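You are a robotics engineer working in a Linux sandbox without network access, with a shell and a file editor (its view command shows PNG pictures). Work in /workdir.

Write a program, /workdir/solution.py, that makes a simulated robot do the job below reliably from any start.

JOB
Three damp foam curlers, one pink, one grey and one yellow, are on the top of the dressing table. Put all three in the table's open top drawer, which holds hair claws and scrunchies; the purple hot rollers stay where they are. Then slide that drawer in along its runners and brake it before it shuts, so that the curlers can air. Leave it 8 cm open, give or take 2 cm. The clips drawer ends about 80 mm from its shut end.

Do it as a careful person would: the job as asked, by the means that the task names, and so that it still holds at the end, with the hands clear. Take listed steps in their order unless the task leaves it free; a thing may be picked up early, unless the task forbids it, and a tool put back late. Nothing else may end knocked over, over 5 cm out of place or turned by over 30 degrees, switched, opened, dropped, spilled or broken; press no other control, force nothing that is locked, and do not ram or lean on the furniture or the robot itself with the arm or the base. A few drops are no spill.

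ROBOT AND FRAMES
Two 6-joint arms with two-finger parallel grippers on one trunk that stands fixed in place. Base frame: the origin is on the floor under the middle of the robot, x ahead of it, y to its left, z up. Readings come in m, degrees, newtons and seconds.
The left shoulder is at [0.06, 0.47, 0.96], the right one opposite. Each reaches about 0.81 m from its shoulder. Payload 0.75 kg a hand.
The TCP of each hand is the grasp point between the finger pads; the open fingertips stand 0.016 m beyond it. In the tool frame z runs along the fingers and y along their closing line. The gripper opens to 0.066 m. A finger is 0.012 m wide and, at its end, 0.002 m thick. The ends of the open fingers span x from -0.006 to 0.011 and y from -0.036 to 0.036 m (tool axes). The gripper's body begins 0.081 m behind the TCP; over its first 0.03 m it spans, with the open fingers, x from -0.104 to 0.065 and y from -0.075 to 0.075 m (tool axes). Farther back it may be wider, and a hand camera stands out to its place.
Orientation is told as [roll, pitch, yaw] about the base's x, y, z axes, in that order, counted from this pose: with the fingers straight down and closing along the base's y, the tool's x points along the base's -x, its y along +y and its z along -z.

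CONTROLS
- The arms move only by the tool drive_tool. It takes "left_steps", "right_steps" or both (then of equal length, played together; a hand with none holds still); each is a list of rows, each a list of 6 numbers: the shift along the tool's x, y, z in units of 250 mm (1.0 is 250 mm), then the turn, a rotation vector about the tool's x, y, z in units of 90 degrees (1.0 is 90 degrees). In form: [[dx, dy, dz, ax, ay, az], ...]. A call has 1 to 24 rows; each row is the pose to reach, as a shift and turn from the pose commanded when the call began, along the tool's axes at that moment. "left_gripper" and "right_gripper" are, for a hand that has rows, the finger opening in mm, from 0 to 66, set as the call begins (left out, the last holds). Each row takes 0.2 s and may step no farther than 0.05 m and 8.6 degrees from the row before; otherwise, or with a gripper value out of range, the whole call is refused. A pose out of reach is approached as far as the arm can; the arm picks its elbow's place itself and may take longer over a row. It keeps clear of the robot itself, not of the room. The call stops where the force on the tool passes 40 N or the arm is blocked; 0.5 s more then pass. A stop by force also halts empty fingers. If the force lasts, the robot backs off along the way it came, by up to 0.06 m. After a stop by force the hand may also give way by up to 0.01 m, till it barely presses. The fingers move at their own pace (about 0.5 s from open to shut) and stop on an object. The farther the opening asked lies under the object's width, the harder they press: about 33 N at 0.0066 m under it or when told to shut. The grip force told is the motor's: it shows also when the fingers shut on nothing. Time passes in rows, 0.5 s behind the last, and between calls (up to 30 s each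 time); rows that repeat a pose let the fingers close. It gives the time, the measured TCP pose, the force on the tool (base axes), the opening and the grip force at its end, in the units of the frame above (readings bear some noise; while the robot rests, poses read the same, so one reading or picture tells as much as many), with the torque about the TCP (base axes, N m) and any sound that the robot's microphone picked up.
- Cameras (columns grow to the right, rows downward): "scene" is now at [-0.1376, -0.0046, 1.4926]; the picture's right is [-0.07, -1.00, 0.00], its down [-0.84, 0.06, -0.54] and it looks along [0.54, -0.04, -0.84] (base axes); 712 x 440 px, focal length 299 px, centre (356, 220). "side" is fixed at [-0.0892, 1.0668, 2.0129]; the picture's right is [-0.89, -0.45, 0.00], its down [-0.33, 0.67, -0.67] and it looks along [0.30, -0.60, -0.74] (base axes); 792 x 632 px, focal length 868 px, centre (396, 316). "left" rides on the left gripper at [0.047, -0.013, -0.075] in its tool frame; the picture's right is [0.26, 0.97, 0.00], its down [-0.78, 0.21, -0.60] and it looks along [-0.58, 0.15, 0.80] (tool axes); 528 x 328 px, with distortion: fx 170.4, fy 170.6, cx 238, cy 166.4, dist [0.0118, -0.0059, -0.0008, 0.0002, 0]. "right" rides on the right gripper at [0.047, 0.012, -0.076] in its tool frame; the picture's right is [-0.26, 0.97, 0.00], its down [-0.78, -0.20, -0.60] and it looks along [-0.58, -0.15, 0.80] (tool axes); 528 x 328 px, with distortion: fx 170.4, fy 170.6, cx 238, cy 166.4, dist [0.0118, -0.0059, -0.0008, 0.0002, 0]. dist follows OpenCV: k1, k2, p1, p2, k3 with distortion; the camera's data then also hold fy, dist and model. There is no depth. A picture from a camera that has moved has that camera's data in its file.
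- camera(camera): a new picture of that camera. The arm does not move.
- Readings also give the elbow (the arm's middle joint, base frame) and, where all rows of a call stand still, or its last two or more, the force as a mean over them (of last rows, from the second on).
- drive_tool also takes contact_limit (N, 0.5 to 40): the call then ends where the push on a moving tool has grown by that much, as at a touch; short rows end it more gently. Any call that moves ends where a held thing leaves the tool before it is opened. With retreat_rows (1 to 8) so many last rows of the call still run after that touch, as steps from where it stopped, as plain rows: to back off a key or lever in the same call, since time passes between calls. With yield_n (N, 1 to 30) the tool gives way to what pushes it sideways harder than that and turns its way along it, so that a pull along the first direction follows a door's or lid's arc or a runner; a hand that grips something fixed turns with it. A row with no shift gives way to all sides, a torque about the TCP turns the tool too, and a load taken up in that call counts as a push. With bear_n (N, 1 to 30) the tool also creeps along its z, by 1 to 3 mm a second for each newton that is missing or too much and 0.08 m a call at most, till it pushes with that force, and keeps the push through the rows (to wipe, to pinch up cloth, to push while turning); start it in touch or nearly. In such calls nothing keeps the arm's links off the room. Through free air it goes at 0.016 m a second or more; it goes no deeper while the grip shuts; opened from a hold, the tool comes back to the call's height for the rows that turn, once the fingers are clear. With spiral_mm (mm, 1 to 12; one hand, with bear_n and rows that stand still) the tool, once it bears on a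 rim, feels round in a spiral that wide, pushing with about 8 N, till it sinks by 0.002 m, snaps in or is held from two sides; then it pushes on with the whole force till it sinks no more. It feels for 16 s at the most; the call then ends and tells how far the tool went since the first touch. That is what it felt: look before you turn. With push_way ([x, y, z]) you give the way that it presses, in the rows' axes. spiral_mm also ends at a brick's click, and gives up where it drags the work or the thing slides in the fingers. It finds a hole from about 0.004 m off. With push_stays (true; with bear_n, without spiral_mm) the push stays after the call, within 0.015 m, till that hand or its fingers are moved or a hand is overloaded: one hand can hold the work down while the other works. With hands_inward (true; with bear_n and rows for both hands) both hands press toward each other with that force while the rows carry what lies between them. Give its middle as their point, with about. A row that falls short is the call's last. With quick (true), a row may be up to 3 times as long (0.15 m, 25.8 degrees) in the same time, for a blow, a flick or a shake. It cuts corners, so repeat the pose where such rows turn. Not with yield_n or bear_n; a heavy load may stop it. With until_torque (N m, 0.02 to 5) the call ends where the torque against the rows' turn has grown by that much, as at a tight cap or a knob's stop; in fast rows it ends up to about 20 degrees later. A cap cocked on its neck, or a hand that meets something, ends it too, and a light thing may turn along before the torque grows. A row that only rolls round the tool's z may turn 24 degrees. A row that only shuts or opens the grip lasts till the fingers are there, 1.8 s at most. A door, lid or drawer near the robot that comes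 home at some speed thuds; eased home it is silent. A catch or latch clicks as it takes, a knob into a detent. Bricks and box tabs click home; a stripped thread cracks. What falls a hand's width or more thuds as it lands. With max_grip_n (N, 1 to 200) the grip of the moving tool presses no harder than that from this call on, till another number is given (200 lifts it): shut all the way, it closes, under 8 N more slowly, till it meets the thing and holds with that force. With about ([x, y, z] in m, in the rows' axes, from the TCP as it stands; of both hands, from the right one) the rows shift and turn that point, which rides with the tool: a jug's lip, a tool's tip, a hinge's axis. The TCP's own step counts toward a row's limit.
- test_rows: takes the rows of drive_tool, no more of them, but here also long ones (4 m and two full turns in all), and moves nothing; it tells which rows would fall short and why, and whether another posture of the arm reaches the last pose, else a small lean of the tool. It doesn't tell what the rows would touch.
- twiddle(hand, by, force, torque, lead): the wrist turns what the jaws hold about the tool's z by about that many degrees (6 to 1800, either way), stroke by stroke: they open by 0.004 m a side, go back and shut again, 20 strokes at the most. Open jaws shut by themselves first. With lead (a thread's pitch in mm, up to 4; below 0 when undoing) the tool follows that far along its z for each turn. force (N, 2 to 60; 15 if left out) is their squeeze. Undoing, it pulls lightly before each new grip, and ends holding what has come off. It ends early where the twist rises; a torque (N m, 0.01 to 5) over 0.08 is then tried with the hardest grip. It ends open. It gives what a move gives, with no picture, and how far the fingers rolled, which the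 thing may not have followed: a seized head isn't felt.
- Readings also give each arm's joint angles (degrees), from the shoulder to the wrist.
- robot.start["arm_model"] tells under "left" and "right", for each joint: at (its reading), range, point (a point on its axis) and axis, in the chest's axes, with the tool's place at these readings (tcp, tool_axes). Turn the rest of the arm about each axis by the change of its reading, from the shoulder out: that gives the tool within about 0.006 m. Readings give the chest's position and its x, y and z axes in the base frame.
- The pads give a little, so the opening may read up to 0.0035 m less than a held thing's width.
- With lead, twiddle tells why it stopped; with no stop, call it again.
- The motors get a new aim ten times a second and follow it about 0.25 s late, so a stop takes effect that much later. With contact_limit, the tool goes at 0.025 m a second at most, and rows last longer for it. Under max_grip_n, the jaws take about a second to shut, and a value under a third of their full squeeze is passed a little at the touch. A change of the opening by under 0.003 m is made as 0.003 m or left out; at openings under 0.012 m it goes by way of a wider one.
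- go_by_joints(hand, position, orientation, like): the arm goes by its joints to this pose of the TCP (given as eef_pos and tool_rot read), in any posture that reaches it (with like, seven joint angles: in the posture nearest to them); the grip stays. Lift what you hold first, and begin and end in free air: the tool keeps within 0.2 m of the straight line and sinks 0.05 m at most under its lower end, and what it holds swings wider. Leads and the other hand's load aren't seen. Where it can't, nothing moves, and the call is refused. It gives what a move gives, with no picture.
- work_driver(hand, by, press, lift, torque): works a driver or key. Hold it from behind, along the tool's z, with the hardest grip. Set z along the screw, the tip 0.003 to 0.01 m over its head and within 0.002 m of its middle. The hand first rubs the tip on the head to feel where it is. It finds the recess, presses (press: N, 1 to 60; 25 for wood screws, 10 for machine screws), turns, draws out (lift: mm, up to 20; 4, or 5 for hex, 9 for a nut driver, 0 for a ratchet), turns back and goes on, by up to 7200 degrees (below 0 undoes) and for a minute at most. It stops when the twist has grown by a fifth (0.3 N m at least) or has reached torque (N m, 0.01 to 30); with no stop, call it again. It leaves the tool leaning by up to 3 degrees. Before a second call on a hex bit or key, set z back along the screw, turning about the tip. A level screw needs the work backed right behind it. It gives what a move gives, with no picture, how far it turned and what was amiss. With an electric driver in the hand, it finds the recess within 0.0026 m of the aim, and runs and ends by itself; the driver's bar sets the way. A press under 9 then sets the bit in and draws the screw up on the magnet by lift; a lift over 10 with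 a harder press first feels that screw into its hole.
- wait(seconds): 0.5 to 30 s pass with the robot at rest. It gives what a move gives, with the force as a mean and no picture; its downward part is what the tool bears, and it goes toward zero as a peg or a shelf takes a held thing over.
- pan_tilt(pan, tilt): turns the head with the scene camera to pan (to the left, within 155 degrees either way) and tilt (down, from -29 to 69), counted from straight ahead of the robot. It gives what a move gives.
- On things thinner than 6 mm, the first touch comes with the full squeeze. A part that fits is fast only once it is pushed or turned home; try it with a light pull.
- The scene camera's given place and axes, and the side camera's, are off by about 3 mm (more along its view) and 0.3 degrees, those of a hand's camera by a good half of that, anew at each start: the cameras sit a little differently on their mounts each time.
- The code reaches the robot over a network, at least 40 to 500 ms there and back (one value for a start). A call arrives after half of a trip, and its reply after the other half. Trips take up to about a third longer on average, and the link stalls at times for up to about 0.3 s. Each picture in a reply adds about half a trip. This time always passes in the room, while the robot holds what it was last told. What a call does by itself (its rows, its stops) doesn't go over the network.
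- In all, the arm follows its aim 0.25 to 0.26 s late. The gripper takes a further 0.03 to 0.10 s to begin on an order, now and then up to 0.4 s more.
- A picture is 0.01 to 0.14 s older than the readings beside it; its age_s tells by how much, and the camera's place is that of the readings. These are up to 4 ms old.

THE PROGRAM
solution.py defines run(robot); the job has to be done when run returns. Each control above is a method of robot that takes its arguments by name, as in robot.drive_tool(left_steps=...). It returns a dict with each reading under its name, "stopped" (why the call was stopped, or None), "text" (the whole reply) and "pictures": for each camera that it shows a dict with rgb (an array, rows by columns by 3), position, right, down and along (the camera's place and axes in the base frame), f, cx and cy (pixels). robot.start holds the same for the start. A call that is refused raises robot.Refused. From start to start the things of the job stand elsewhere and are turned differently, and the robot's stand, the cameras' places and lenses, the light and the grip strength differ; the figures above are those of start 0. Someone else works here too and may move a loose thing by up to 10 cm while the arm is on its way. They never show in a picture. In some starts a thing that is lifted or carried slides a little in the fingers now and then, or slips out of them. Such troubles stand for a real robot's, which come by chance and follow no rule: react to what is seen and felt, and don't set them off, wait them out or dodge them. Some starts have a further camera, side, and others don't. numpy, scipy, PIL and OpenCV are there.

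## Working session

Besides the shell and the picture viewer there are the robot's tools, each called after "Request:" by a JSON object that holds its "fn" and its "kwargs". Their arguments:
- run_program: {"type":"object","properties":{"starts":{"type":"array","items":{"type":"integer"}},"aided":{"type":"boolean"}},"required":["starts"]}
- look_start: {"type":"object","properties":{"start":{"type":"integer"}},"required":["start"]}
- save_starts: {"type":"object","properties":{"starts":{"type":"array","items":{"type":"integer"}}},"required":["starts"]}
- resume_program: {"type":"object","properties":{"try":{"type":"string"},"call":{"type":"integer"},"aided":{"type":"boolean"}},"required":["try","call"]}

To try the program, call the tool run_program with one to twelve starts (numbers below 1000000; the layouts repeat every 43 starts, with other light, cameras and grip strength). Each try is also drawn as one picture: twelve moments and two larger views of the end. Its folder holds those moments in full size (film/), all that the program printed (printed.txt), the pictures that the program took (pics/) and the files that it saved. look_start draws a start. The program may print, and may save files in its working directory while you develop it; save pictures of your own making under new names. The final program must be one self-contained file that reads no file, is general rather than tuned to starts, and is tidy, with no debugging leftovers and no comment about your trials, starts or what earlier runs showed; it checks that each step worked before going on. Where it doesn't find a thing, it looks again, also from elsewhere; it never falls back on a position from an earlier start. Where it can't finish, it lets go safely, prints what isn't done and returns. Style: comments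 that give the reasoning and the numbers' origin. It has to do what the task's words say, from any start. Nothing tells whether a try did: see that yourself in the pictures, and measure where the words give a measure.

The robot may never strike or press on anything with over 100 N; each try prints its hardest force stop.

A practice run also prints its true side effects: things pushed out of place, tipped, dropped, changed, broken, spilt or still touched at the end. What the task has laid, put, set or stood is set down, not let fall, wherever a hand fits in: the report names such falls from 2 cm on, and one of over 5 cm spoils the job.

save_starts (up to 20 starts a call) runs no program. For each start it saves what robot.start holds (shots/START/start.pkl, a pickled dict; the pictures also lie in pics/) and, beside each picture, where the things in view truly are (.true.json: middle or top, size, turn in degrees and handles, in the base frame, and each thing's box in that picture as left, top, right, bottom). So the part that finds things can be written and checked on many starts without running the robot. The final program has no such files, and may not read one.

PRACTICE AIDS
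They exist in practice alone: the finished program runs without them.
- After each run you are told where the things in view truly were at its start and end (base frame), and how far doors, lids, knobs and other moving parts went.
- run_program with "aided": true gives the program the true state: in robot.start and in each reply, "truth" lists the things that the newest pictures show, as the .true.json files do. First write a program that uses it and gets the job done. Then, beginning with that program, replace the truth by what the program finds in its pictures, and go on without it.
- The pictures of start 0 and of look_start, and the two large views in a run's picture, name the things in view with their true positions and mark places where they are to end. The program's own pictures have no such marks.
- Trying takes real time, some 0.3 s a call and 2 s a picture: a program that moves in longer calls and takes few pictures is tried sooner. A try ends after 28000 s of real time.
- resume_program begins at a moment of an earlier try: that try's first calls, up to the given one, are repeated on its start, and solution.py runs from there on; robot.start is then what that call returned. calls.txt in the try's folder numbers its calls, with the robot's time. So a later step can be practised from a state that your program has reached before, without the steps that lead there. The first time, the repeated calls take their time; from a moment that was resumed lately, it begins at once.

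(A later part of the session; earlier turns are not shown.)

```bash
cd /workdir/dev && cat -n core.py | sed -n 1,620p
```

```text
     1	"""Put three foam curlers into the dressing table's open drawer, then slide the
     2	drawer in until it stands 8 cm open.
     3	
     4	The head camera finds the drawer, the curlers and the free room round them. The
     5	arms are soft and read a few degrees wrong, so each grip is aimed with that
     6	hand's own camera. Where the arm that reaches a curler cannot reach the drawer's
     7	free floor, it passes the curler to the other hand above the drawer.
     8	"""
     9	from collections import namedtuple
    10	from itertools import product
    11	
    12	import cv2
    13	import numpy as np
    14	from scipy.ndimage import binary_dilation, binary_fill_holes, gaussian_filter1d, map_coordinates
    15	from scipy.optimize import least_squares
    16	from scipy.spatial.transform import Rotation
    17	
    18	# Sizes of the furniture and the curlers (m), measured in calibrated pictures.
    19	TOP_Z = 0.860       # the table's top
    20	LIP_Z = 0.835       # the lower edge of that top
    21	FRONT_Z = 0.823     # the upper edge of the drawer's front
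    22	FRONT_THICKNESS = 0.019
    23	SETBACK = 0.031     # shut, the front's inner face lies this far in under the top
    24	WALL_Z = 0.775      # the upper edge of the drawer's wooden box
    25	WALL_HALF = 0.207   # half of that box's outer width
    26	FLOOR_Z = 0.665     # the drawer's floor
    27	RADIUS, LENGTH = 0.0165, 0.062
    28	
    29	WANTED_OPENING, OPENING_TOLERANCE = 0.08, 0.02  # the task's figures
    30	
    31	# Hues (degrees: middle and spread) once the marble is balanced to white. They end
    32	# short of the hot rollers (302), the hair dryer (10) and the drawer's wood (36).
    33	# Beside the warm marble the grey curler looks bluish.
    34	HUES = {"pink": (342, 23), "grey": (199, 15), "yellow": (54, 11)}
    35	
    36	# The arms, from the robot's description and its arm model (m).
    37	SHOULDER = {"left": np.array([0.06, 0.47, 0.96]), "right": np.array([0.06, -0.47, 0.96])}
    38	UPPER_ARM, FOREARM, HAND = 0.306, 0.300, 0.200
    39	WIDE = 0.066        # the gripper's full opening
    40	PAD = np.array([0.002, 0.0, 0.0])  # the middle of the pads' width, from the TCP
    41	TIP_CORNERS = np.array(list(product((-0.006, 0.011), (-0.036, 0.036), [0.016])))
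    42	
    43	# The hand as spheres (x, y, z, radius) in the tool frame, after its stated spans
    44	# and its outline. A finger's y counts from its pad.
    45	FINGER = np.array([[0.002, 0.001, 0.011, 0.006], [0.002, 0.003, 0.000, 0.009],
    46	                   [0.002, 0.007, -0.018, 0.013], [0.002, 0.012, -0.040, 0.020],
    47	                   [0.002, 0.020, -0.065, 0.025]])
    48	BODY = np.array([[-0.005, 0.05, -0.093, 0.027], [-0.005, -0.05, -0.093, 0.027],
    49	                 [-0.005, 0.02, -0.105, 0.033], [-0.005, -0.02, -0.105, 0.033],
    50	                 [-0.010, 0.00, -0.145, 0.040], [0.000, 0.00, -0.190, 0.040],
    51	                 [0.049, 0.01, -0.078, 0.017], [0.049, -0.01, -0.078, 0.017],
    52	                 [-0.060, 0.00, -0.125, 0.020], [-0.095, 0.00, -0.110, 0.028]])
    53	RAIL = np.array([0.0, 0.0, -0.096])  # the middle of the crossbar on which the fingers run
    54	
    55	GRIP_N = 10         # squashes the foam by a third: a firm hold on a few grams
    56	AJAR = 0.05         # frees a curler, or just fits round it, without sweeping its neighbours
    57	EMPTY = 0.008       # on a curler the fingers stop about 0.02 m apart, never this close
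    58	GRIP_INSET = 0.017  # the TCP's way in from a curler's end: each hand gets one half
    59	STAND_OFF = 0.09    # from this far back along the fingers, their camera shows a whole curler
    60	CLEAR_Z = 0.92      # the TCP's height at which a held curler is out of the drawer's mouth
    61	CARRY_Z = 1.02      # a carried curler then clears the things on the top (0.075 m tall)
    62	# Leaning this far toward the robot, the gripper's body is in the middle of the
    63	# drawer's mouth while the curler is over floor that the head camera can see. A
    64	# curler rights itself from twice that: atan(2 RADIUS / LENGTH) is 28 degrees.
    65	LEAN = 13
    66	BERTH_ROOM = 0.009  # free floor round a stowed curler, for the errors of camera and arm
    67	# The hand's swing at the drawer's front (degrees from straight down). The fingers taper
    68	# by 11 degrees; raised by more they touch with their tips. The camera stays over the handle.
    69	PUSH_PITCH = (15, 48)
    70	
    71	UP = np.array([0.0, 0.0, 1.0])
    72	TOOL_Y = np.array([0.0, 1.0, 0.0])
    73	
    74	
    75	class Mishap(Exception):
    76	    """A step did not work out."""
    77	
    78	
    79	class Stopped(Mishap):
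    80	    """The robot broke a move off."""
    81	
    82	
    83	# ------------------------------------------------------------------ geometry
    84	
    85	def unit(vector):
    86	    return vector / np.linalg.norm(vector)
    87	
    88	
    89	def turn(axis, degrees):
    90	    return Rotation.from_rotvec(np.radians(degrees) * axis).as_matrix()
    91	
    92	
    93	def heading_of(vector):
    94	    return np.degrees(np.arctan2(vector[1], vector[0]))
    95	
    96	
    97	def aim(heading, pitch, roll=0):
    98	    """Tool axes (columns) for fingers raised by `pitch` from straight down toward
    99	    `heading`. Unrolled, they close along a level line."""
   100	    return Rotation.from_euler("ZYZ", [heading, 180 - pitch, roll], degrees=True).as_matrix()
   101	
   102	
   103	def frame_about(axis, side):
   104	    """Axes (columns) whose z is `axis` and whose y lies nearest to `side`."""
   105	    z = unit(axis)
   106	    x = unit(np.cross(side, z))
   107	    return np.column_stack([x, np.cross(z, x), z])
   108	
   109	
   110	def grid(*axes):
   111	    return np.stack(np.meshgrid(*axes, indexing="ij"), -1)
   112	
   113	
   114	class Table:
   115	    """The table's frame: u runs from the top's front edge toward the wall, v from the
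   116	    drawer's middle to the left, and z is the base's."""
   117	
   118	    def __init__(self, x, y, heading, opening):
   119	        self.origin = np.array([x, y, 0.0])
   120	        self.heading = heading
   121	        self.axes = turn(UP, heading).T
   122	        self.inward, self.leftward = self.axes[:2]
   123	        self.opening = opening
   124	
   125	    @property
   126	    def gap(self):
   127	        """The clear width between the drawer's front and the top's edge."""
   128	        return self.opening - SETBACK
   129	
   130	    def to_base(self, uvz):
   131	        return np.asarray(uvz) @ self.axes + self.origin
   132	
   133	    def from_base(self, points):
   134	        return (points - self.origin) @ self.axes.T
   135	
   136	
   137	class Curler:
   138	    """A tube along its frame's z. A grip squashes it to `width` along the frame's y."""
   139	
   140	    CIRCLE = np.array([(np.cos(a), np.sin(a)) for a in np.radians(np.arange(0, 360, 12))])
   141	
   142	    def __init__(self, colour, centre, frame, width=2 * RADIUS):
   143	        self.colour, self.centre, self.frame, self.width = colour, centre, frame, width
   144	        self.match = 0.0  # its overlap (0 to 1) with the patch that it was fitted to
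   145	
   146	    @property
   147	    def axis(self):
   148	        return self.frame[:, 2]
   149	
   150	    @property
   151	    def upright(self):
   152	        return abs(self.axis[2]) > 0.7
   153	
   154	    def into(self, position, axes):
   155	        """The same curler in the frame of a tool with that pose."""
   156	        return Curler(self.colour, (self.centre - position) @ axes, axes.T @ self.frame)
   157	
   158	    def distance(self, points):
   159	        local = (points - self.centre) @ self.frame
   160	        beside = np.hypot(local[:, 0], local[:, 1]) - RADIUS
   161	        beyond = abs(local[:, 2]) - LENGTH / 2
   162	        return np.hypot(np.maximum(beside, 0), np.maximum(beyond, 0))
   163	
   164	    def rims(self):
   165	        ring = self.CIRCLE * [RADIUS, self.width / 2] @ self.frame[:, :2].T
   166	        return self.centre + np.vstack([ring + self.axis * LENGTH / 2,
   167	                                        ring - self.axis * LENGTH / 2])
   168	
   169	    def outline(self, view):
   170	        points = view.project(self.rims())
   171	        return points[cv2.convexHull(np.float32(points), returnPoints=False)[:, 0]]
   172	
   173	    def silhouette(self, view):
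   174	        corners = np.int32(np.clip(self.outline(view), -2000, 2000) * 16)
   175	        return cv2.fillConvexPoly(np.zeros(view.hue.shape, np.uint8), corners, 1, shift=4) > 0
   176	
   177	
   178	# -------------------------------------------------------------------- seeing
   179	
   180	class View:
   181	    """A picture with its camera's geometry."""
   182	
   183	    def __init__(self, picture, white=None):
   184	        self.rgb = cv2.GaussianBlur(np.float32(picture["rgb"]), (0, 0), 0.8)
   185	        self.origin = np.array(picture["position"], float)
   186	        self.axes = np.array([picture[key] for key in ("right", "down", "along")], float)
   187	        self.focal = np.array([picture["f"], picture.get("fy", picture["f"])])
   188	        # The given centre counts from the first pixel's corner, arrays from its middle.
   189	        self.middle = np.array([picture["cx"], picture["cy"]]) - 0.5
   190	        self.dist = picture.get("dist", np.zeros(5))
   191	        self.balance(self.guess_white() if white is None else white)
   192	
   193	    def guess_white(self):
   194	        """The room is warm in colour, so the pixels with most blue are its white ones."""
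   195	        pixels = self.rgb[::3, ::3].reshape(-1, 3)
   196	        return np.median(pixels[pixels[:, 2] >= np.percentile(pixels[:, 2], 88)], 0)
   197	
   198	    def marble_white(self, table):
   199	        """The colour of the lit half of the top, or None if little of it shows."""
   200	        points = grid(np.arange(0.02, 0.35, 0.01), np.arange(-0.4, 0.6, 0.01), [TOP_Z])
   201	        points = table.to_base(points.reshape(-1, 3))
   202	        colours = np.column_stack([self.sample(self.rgb[..., k], points) for k in range(3)])
   203	        colours = colours[colours[:, 2] > 60]  # the black arms and fingers are darker
   204	        if len(colours) < 200:
   205	            return None
   206	        return np.median(colours[colours[:, 2] >= np.median(colours[:, 2])], 0)
   207	
   208	    def balance(self, white):
   209	        colour = np.float32(self.rgb / white)
   210	        self.blue = colour[..., 2]  # the channel in which wood and white differ most
   211	        self.hue, self.saturation, self.value = cv2.split(cv2.cvtColor(colour, cv2.COLOR_RGB2HSV))
   212	        self.chroma = self.saturation * self.value
   213	
   214	    def pixel_size(self, points):
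   215	        return np.maximum((points - self.origin) @ self.axes[2], 1e-3) / self.focal[0]
   216	
   217	    def project(self, points):
   218	        local = (points - self.origin) @ self.axes.T
   219	        x, y = np.moveaxis(local[..., :2] / np.maximum(local[..., 2:], 1e-3), -1, 0)
   220	        k1, k2, p1, p2, k3 = self.dist
   221	        r2 = np.minimum(x * x + y * y, 4.0)  # the lens model holds only inside the picture
   222	        gain = 1 + k1 * r2 + k2 * r2 ** 2 + k3 * r2 ** 3 + 2 * (p1 * y + p2 * x) * (r2 < 4)
   223	        return self.middle + self.focal * np.stack([x * gain + p2 * r2, y * gain + p1 * r2], -1)
   224	
   225	    def on_level(self, pixels, z):
   226	        """Where the pixels' rays meet a level, leaving out the lens's slight distortion."""
   227	        rays = (pixels - self.middle) / self.focal @ self.axes[:2] + self.axes[2]
   228	        return self.origin + rays * (z - self.origin[2]) / np.minimum(rays[..., 2:], -1e-3)
   229	
   230	    def all_on_level(self, z):
   231	        return self.on_level(np.moveaxis(np.indices(self.hue.shape)[::-1], 0, -1), z)
   232	
   233	    def sample(self, image, points, outside=0.0):
   234	        """The values of a one-channel image where the given points show in it."""
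   235	        pixels = self.project(points)
   236	        return map_coordinates(np.float32(image), [pixels[..., 1], pixels[..., 0]],
   237	                               order=1, cval=outside)
   238	
   239	    def foam(self, colour):
   240	        """Pixels of a curler's colour. Its saturation is 0.25 or more, that of marble
   241	        and paint under 0.08; the limit on chroma keeps the grain of black things out.
   242	        The lit rim is paler, and counts where it borders on the full colour."""
   243	        middle, spread = HUES[colour]
   244	        off = abs((self.hue - middle + 180) % 360 - 180) - spread
   245	        full = (off < 0) & (self.saturation > 0.16) & (self.chroma > 0.05)
   246	        pale = (off < 10) & (abs(self.saturation - 0.14) < 0.06) & (self.value > 0.6)
   247	        return binary_dilation(full, iterations=2, mask=full | pale)
   248	
   249	    def wood(self):
   250	        """0 to 1: how much a pixel is like the drawer's wood (saturation 0.35 to 0.5)."""
   251	        return np.clip((self.saturation - 0.1) / 0.2, 0, 1) * (abs(self.hue - 36) < 16)
   252	
   253	
   254	def edge_offsets(view, image, points, across, reach):
   255	    """For each point, the offset along `across` at which the image rises most steeply,
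   256	    and that slope as a rise over 8 mm."""
   257	    steps = np.arange(-reach, reach, 0.0005)
   258	    profiles = view.sample(image, points[:, None] + steps[:, None] * across, np.nan)
   259	    rise = 16 * np.nan_to_num(gaussian_filter1d(profiles, 4, axis=1, order=1))
   260	    return steps[rise.argmax(1)], rise.max(1)
   261	
   262	
   263	def rough_table(view):
   264	    """Search plan views for the open drawer: a wooden strip of the drawer's width
   265	    between two white ones, the drawer's front and the table's top."""
   266	    cell = 0.006
   267	    steps = np.arange(-0.66, 0.66, cell)  # round a point 0.5 m ahead: all that the arms reach
   268	    plan = grid(steps, steps, [(LIP_Z + FRONT_Z) / 2])[:, :, 0]
   269	    images = view.wood(), np.clip(view.blue / 0.8, 0, 1) * (view.saturation < 0.18)
   270	    half = int(0.18 / cell)  # the box lies lower than this level, so it shows narrower
   271	    best_score, best = 0.3, None  # a drawer in full view scores about 0.75
   272	    for heading in range(-60, 61, 3):
   273	        frame = Table(0.5, 0.0, heading, 0.0)
   274	        wood, pale = (view.sample(image, frame.to_base(plan)) for image in images)
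   275	        # At the strip's right end the wood gives way to the white cabinet.
   276	        end = np.roll(wood, half - 2, 1) * np.roll(1 - wood, half + 3, 1)
   277	        wood, pale = (cv2.blur(image, (2 * half + 1, 3)) for image in (wood, pale))
   278	        near = np.roll(pale, 2, 0) * np.roll(wood, -2, 0)
   279	        far = np.roll(pale, -2, 0) * np.roll(wood, 2, 0)
< truncated lines 281-349 >
...n the patch's border. `doubt` is how far the
   349	    guess may be off: along its x, y and z (m) and about its x and y (degrees)."""
   350	    # Black fingers, the other curlers and the picture's frame may hide a part. A border
   351	    # against them tells little more than that the curler reaches at least so far.
   352	    cover = (view.value < 0.33) & (view.chroma < 0.05)
   353	    for colour in HUES.keys() - {guess.colour}:
   354	        cover |= view.foam(colour) & (view.chroma > 0.12)
   355	    cover[[0, -1]] = cover[:, [0, -1]] = True
   356	    cover &= ~patch
   357	    border = np.vstack([np.argwhere(patch[1:] != patch[:-1]) + [0.5, 0],
   358	                        np.argwhere(patch[:, 1:] != patch[:, :-1]) + [0, 0.5]])
   359	    hidden = binary_dilation(cover, iterations=3)[tuple(np.int32(border).T)]
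   360	    weight = np.sqrt(40 / len(border))  # neighbours err together: count 40 free points
   361	
   362	    def moved(x):
   363	        x = x * doubt
   364	        tilt = Rotation.from_rotvec([*x[3:], 0], degrees=True).as_matrix()
   365	        return Curler(guess.colour, guess.centre + guess.frame @ x[:3], guess.frame @ tilt,
   366	                      guess.width)
   367	
   368	    def misfit(x, stray):
   369	        # Blur carries the colour about 0.7 pixels past the true outline.
   370	        miss = outside_by(moved(x).outline(view), border[:, ::-1]) - 0.7
   371	        miss = np.where(hidden & (miss < 0), 0.3 * miss, miss)
   372	        return np.append(weight * miss / (1 + (miss / stray) ** 2) ** 0.42, x)
   373	
   374	    x = np.zeros(5)
   375	    for stray in (5.0, 1.2):  # pixels from which on a border point loses its say
   376	        x = least_squares(misfit, x, args=(stray,), max_nfev=25, ftol=1e-4).x
   377	    curler = moved(x)
   378	    shape = curler.silhouette(view) & ~cover
   379	    curler.match = (shape & patch).sum() / (shape | patch).sum()
   380	    return curler
   381	
   382	
   383	def hole_darkness(view, curler):
   384	    """0 to 1: how much darker the middle of the near end is than the rim round it."""
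   385	    toward = np.sign(curler.axis @ (view.origin - curler.centre))
   386	    end = curler.centre + curler.axis * toward * LENGTH / 2
   387	    ring = Curler.CIRCLE @ curler.frame[:, :2].T * RADIUS
   388	    hole, rim = (view.sample(view.value, end + ring * share).mean() for share in (0.3, 0.85))
   389	    return np.clip(1 - hole / max(rim, 0.01), 0, 1)
   390	
   391	
   392	def find_resting(view, colour, level, region, slack):
   393	    """The curler of that colour that stands or lies on a level, at a place for which
   394	    `region` holds, or None. `slack` is the camera's error in height (m) and in tilt."""
   395	    height, tilt = slack
   396	    best_score, best = 0.0, None
   397	    for patch in patches(view, colour):
   398	        pixel = np.argwhere(patch).mean(0)[::-1]
   399	        centre = view.on_level(pixel, level + LENGTH / 2)
   400	        # A side view has 2 RADIUS LENGTH; an end view or a half hidden one has less, and
   401	        # wide lenses stretch what lies near their edge.
   402	        size = patch.sum() * view.pixel_size(centre) ** 2 / (2 * RADIUS * LENGTH)
   403	        if not (region(centre) and 0.25 < size < 4):
   404	            continue
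   405	        fits = [fit_curler(view, patch, Curler(colour, centre, np.eye(3)),
   406	                           (0.03, 0.03, height, tilt, tilt))]
   407	        for heading in (0, 60, 120):
   408	            lying = Curler(colour, view.on_level(pixel, level + RADIUS),
   409	                           frame_about(turn(UP, heading)[:, 0], UP))
   410	            fits.append(fit_curler(view, patch, lying, (0.03, height, 0.03, tilt, 60)))
   411	        for curler in fits:
   412	            # Standing, or lying along the view, it has much the same outline: the place
   413	            # of the hole decides, and in doubt it still stands.
   414	            score = curler.match + 0.4 * hole_darkness(view, curler) + 0.04 * curler.upright
   415	            if curler.match > 0.65 and score > best_score:
   416	                best_score, best = score, curler
   417	    return best
   418	
   419	
   420	def find_near(view, guess, doubt):
   421	    """The curler where it shows about as guessed, or None."""
   422	    shape = binary_dilation(guess.silhouette(view), iterations=20)
   423	    least = 0.3 * guess.silhouette(view).sum()
   424	    fits = [fit_curler(view, patch, guess, doubt) for patch in patches(view, guess.colour)
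   425	            if patch.sum() > least and (patch & shape).any()]
   426	    return max((fit for fit in fits if fit.match > 0.75), key=lambda fit: fit.match, default=None)
   427	
   428	
   429	class Clutter:
   430	    """The room that is left by the things which stand on a level, from one view."""
   431	
   432	    def __init__(self, view, taken, level):
   433	        self.view, self.level = view, level
   434	        taken = cv2.medianBlur(np.uint8(taken), 3)
   435	        self.pixels = cv2.distanceTransform(1 - taken, cv2.DIST_L2, 5)
   436	
   437	    def room(self, points):
   438	        """Things rise from the level, so a point is as free as the freest point that
   439	        shows on the plumb line under it."""
   440	        line = np.repeat(points[:, None], 5, 1)
   441	        line[..., 2] = np.linspace(self.level, points[:, 2], 5).T
   442	        return (self.view.sample(self.pixels, line, 10) * self.view.pixel_size(line)).max(1)
   443	
   444	
   445	def top_clutter(view, table, curlers):
   446	    """All on the top that is coloured or dark, but for the curlers, whose shape is known."""
   447	    taken = (view.saturation > 0.14) | (view.value < 0.45)
   448	    taken &= table.from_base(view.all_on_level(TOP_Z))[..., 0] > 0
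   449	    for curler in curlers:
   450	        taken &= ~binary_dilation(curler.silhouette(view), iterations=3)
   451	    return Clutter(view, taken, TOP_Z)
   452	
   453	
   454	def drawer_clutter(view, table):
   455	    """All that shows through the drawer's mouth and is not its wood."""
   456	    u = table.from_base(view.all_on_level(FRONT_Z))[..., 0]
   457	    taken = (abs(view.hue - 35) > 9) | (view.saturation < 0.22) | (view.value < 0.15)
   458	    return Clutter(view, taken & (u > 0.006 - table.gap) & (u < 0), FLOOR_Z)
   459	
   460	
   461	# -------------------------------------------------------------------- moving
   462	
   463	class Arm:
   464	    """One arm, with the curler that it holds (in the tool frame), if any."""
   465	
   466	    def __init__(self, robot, readings, side):
   467	        self.robot, self.readings, self.side = robot, readings, side
   468	        self.shoulder = SHOULDER[side]
   469	        self.outward = np.sign(self.shoulder[1])
   470	        self.held = None
   471	
   472	    @property
   473	    def position(self):
   474	        return np.array(self.readings[self.side + "_eef_pos"])
   475	
   476	    @property
   477	    def axes(self):
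   478	        angles = self.readings[self.side + "_tool_rot"]
   479	        return Rotation.from_euler("xyz", angles, degrees=True).as_matrix() @ aim(0, 0)
   480	
   481	    @property
   482	    def opening(self):
   483	        return self.readings[self.side + "_opening"]
   484	
   485	    @property
   486	    def span(self):
   487	        return np.linalg.norm(self.wrist(self.position, self.axes))
   488	
   489	    @property
   490	    def slant(self):
   491	        """The angle by which the held curler's free end points below the fingers' line."""
   492	        return np.degrees(np.arctan2(self.held.axis[0], self.held.axis[2]))
   493	
   494	    def wrist(self, position, axes):
   495	        """The wrist's place, counted from the shoulder, for a pose of the tool."""
   496	        return position - HAND * axes[:, 2] - self.shoulder
   497	
   498	    def spare_reach(self, position, axes):
   499	        """How much farther out the wrist could be; negative if the pose is not to be had."""
   500	        wrist = self.wrist(position, axes)
   501	        span = np.linalg.norm(wrist)
   502	        spare = UPPER_ARM + FOREARM - 0.01 - span  # a straight arm could not correct itself
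   503	        if spare < 0 or np.hypot(*wrist[:2]) < 0.06:
   504	            return -1.0
   505	        rise = np.arcsin(wrist[2] / span)
   506	        bend = np.arccos(span / (UPPER_ARM + FOREARM))  # the two links are nearly alike
   507	        forearm = aim(heading_of(wrist), 90 + np.degrees(rise - bend))[:, 2]
   508	        flex = np.degrees(np.arccos(np.clip(forearm @ axes[:, 2], -1, 1)))
   509	        # The shoulder's range ends with the upper arm 9 degrees above level and the
   510	        # wrist's at 126. Near a straight wrist the forearm would spin: 0.001 m a degree.
   511	        if np.degrees(rise + bend) < 12 or flex > 120:
   512	            return -1.0
   513	        return min(spare, 0.001 * (flex - 12))
   514	
   515	    def raised(self, position, heading):
   516	        """Tool axes for that place, raised toward `heading` as far as the reach asks."""
   517	        return max((aim(heading, pitch) for pitch in range(40, 76, 5)),
   518	                   key=lambda axes: min(self.spare_reach(position, axes), 0.02))
   519	
   520	    def drive(self, rows, **options):
   521	        steps = {self.side + "_steps": np.asarray(rows).tolist()}
   522	        self.readings.update(self.robot.drive_tool(**steps, **options))
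   523	        return self.readings["stopped"]
   524	
   525	    def move(self, position, axes=None, step=0.04, retries=3):
   526	        """Go straight to a pose, by `step` a row at most.
   527	
   528	        The rows are reckoned from the measured pose but added to the commanded one,
   529	        so the command keeps the lead that the soft joints need."""
   530	        axes = self.axes if axes is None else axes
   531	        shift = position - self.position
   532	        twist = Rotation.from_matrix(self.axes.T @ axes).as_rotvec(degrees=True)
   533	        last_span = np.linalg.norm(self.wrist(position, axes))
   534	        # A turning hand swings the wrist outward: keep the elbow from straightening on the way.
   535	        longest = np.clip(max(self.span, last_span), 0.58, 0.6)
   536	
   537	        def pose_at(share):
   538	            place = self.position + share * shift
   539	            turned = self.axes @ Rotation.from_rotvec(share * twist, degrees=True).as_matrix()
   540	            wrist = self.wrist(place, turned)
   541	            return place - unit(wrist) * max(np.linalg.norm(wrist) - longest, 0), turned
   542	
   543	        # Easing in and out makes the middle rows 1.3 times as long as the mean.
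   544	        count = int(1.3 * max(np.linalg.norm(shift) / step, np.linalg.norm(twist) / 8.3)) + 1
   545	        if count > 24:
   546	            self.move(*pose_at(0.5), step)
   547	            self.move(position, axes, step)
   548	            return
   549	        time = np.arange(1, count + 1) / count
   550	        stopped = self.drive([
   551	            [*(pose_at(share)[0] - self.position) @ self.axes / 0.25, *share * twist / 90]
   552	            for share in time - 0.3 * np.sin(2 * np.pi * time) / (2 * np.pi)])
   553	        self.check_hold()
   554	        if stopped:
   555	            # As a nearly straight arm draws in, its friction alone can read as 40 N. It is
   556	            # past that once the wrist is within 0.57 m, and sooner at a brisk pace.
   557	            if not (retries and "force" in stopped and self.span > max(0.57, last_span - 0.005)):
   558	                raise Stopped(f"the {self.side} arm was {stopped}")
   559	            self.move(position, axes, retries=retries - 1)
   560	
   561	    def lower(self, position, axes):
   562	        """Go down to a pose, or till the hand bears on something. Returns the height left.
   563	
   564	        The force reading swings by 40 N where the elbow reverses, so a touch is told by
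   565	        the lag instead. The soft arm presses by about 0.5 N for each mm of it."""
   566	        lag = 0.0
   567	        while (rest := self.position[2] - position[2]) > 0.004 and lag < 0.018:
   568	            goal = position + max(rest - 0.022 + lag / 1.2, 0) * UP
   569	            try:
   570	                self.move(goal, axes, step=0.008, retries=0)
   571	            except Stopped:
   572	                break
   573	            lag = max(lag + self.position[2] - goal[2], 0)
   574	        return self.position[2] - position[2]
   575	
   576	    def set_fingers(self, opening, rows=1):
   577	        self.drive(np.zeros((rows, 6)), max_grip_n=GRIP_N,
   578	                   **{self.side + "_gripper": round(1000 * opening)})
   579	
   580	    def grip(self, curler):
   581	        """Shut the fingers on a curler; its axis is to point to the end that stays free."""
   582	        self.set_fingers(0, rows=8)  # the foam goes on yielding for a second
   583	        held = curler.into(self.position, self.axes)
   584	        flat = [1, 0, 1]  # the pads bring it into their middle plane
   585	        self.held = Curler(held.colour, held.centre * flat, frame_about(held.axis * flat, TOOL_Y))
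   586	        self.check_hold()
   587	
   588	    def release(self, opening=WIDE):
   589	        self.held = None
   590	        self.set_fingers(opening)
   591	
   592	    def check_hold(self):
   593	        if self.held and self.opening < EMPTY:
   594	            colour, self.held = self.held.colour, None
   595	            raise Mishap(f"the {colour} curler is not in the {self.side} hand")
   596	
   597	    def still_holds(self):
   598	        """Shut the fingers anew and tell whether there is a curler between them."""
   599	        if self.held:
   600	            self.set_fingers(0, rows=4)
   601	            if self.opening < EMPTY:
   602	                self.held = None
   603	        return self.held is not None
   604	
   605	    def load(self):
   606	        """The held curler in the base frame. The pads give by about 0.002 m."""
   607	        return Curler(self.held.colour, self.position + self.axes @ self.held.centre,
   608	                      self.axes @ self.held.frame, self.opening + 0.002)
   609	
   610	    def rise(self):
   611	        """Go straight up out of the drawer, or from among the things on the top."""
   612	        if self.position[2] < CLEAR_Z - 0.01:
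   613	            self.move(np.append(self.position[:2], max(CLEAR_Z, self.position[2] + 0.06)))
   614	
   615	    def park(self):
   616	        """Draw the hand in, high beside its shoulder, where it hides nothing of the work."""
   617	        place = self.shoulder + [0.2, 0.13 * self.outward, 0.17]
   618	        if np.linalg.norm(place - self.position) > 0.03:
   619	            self.rise()
   620	            self.move(place, aim(0, 0))
```

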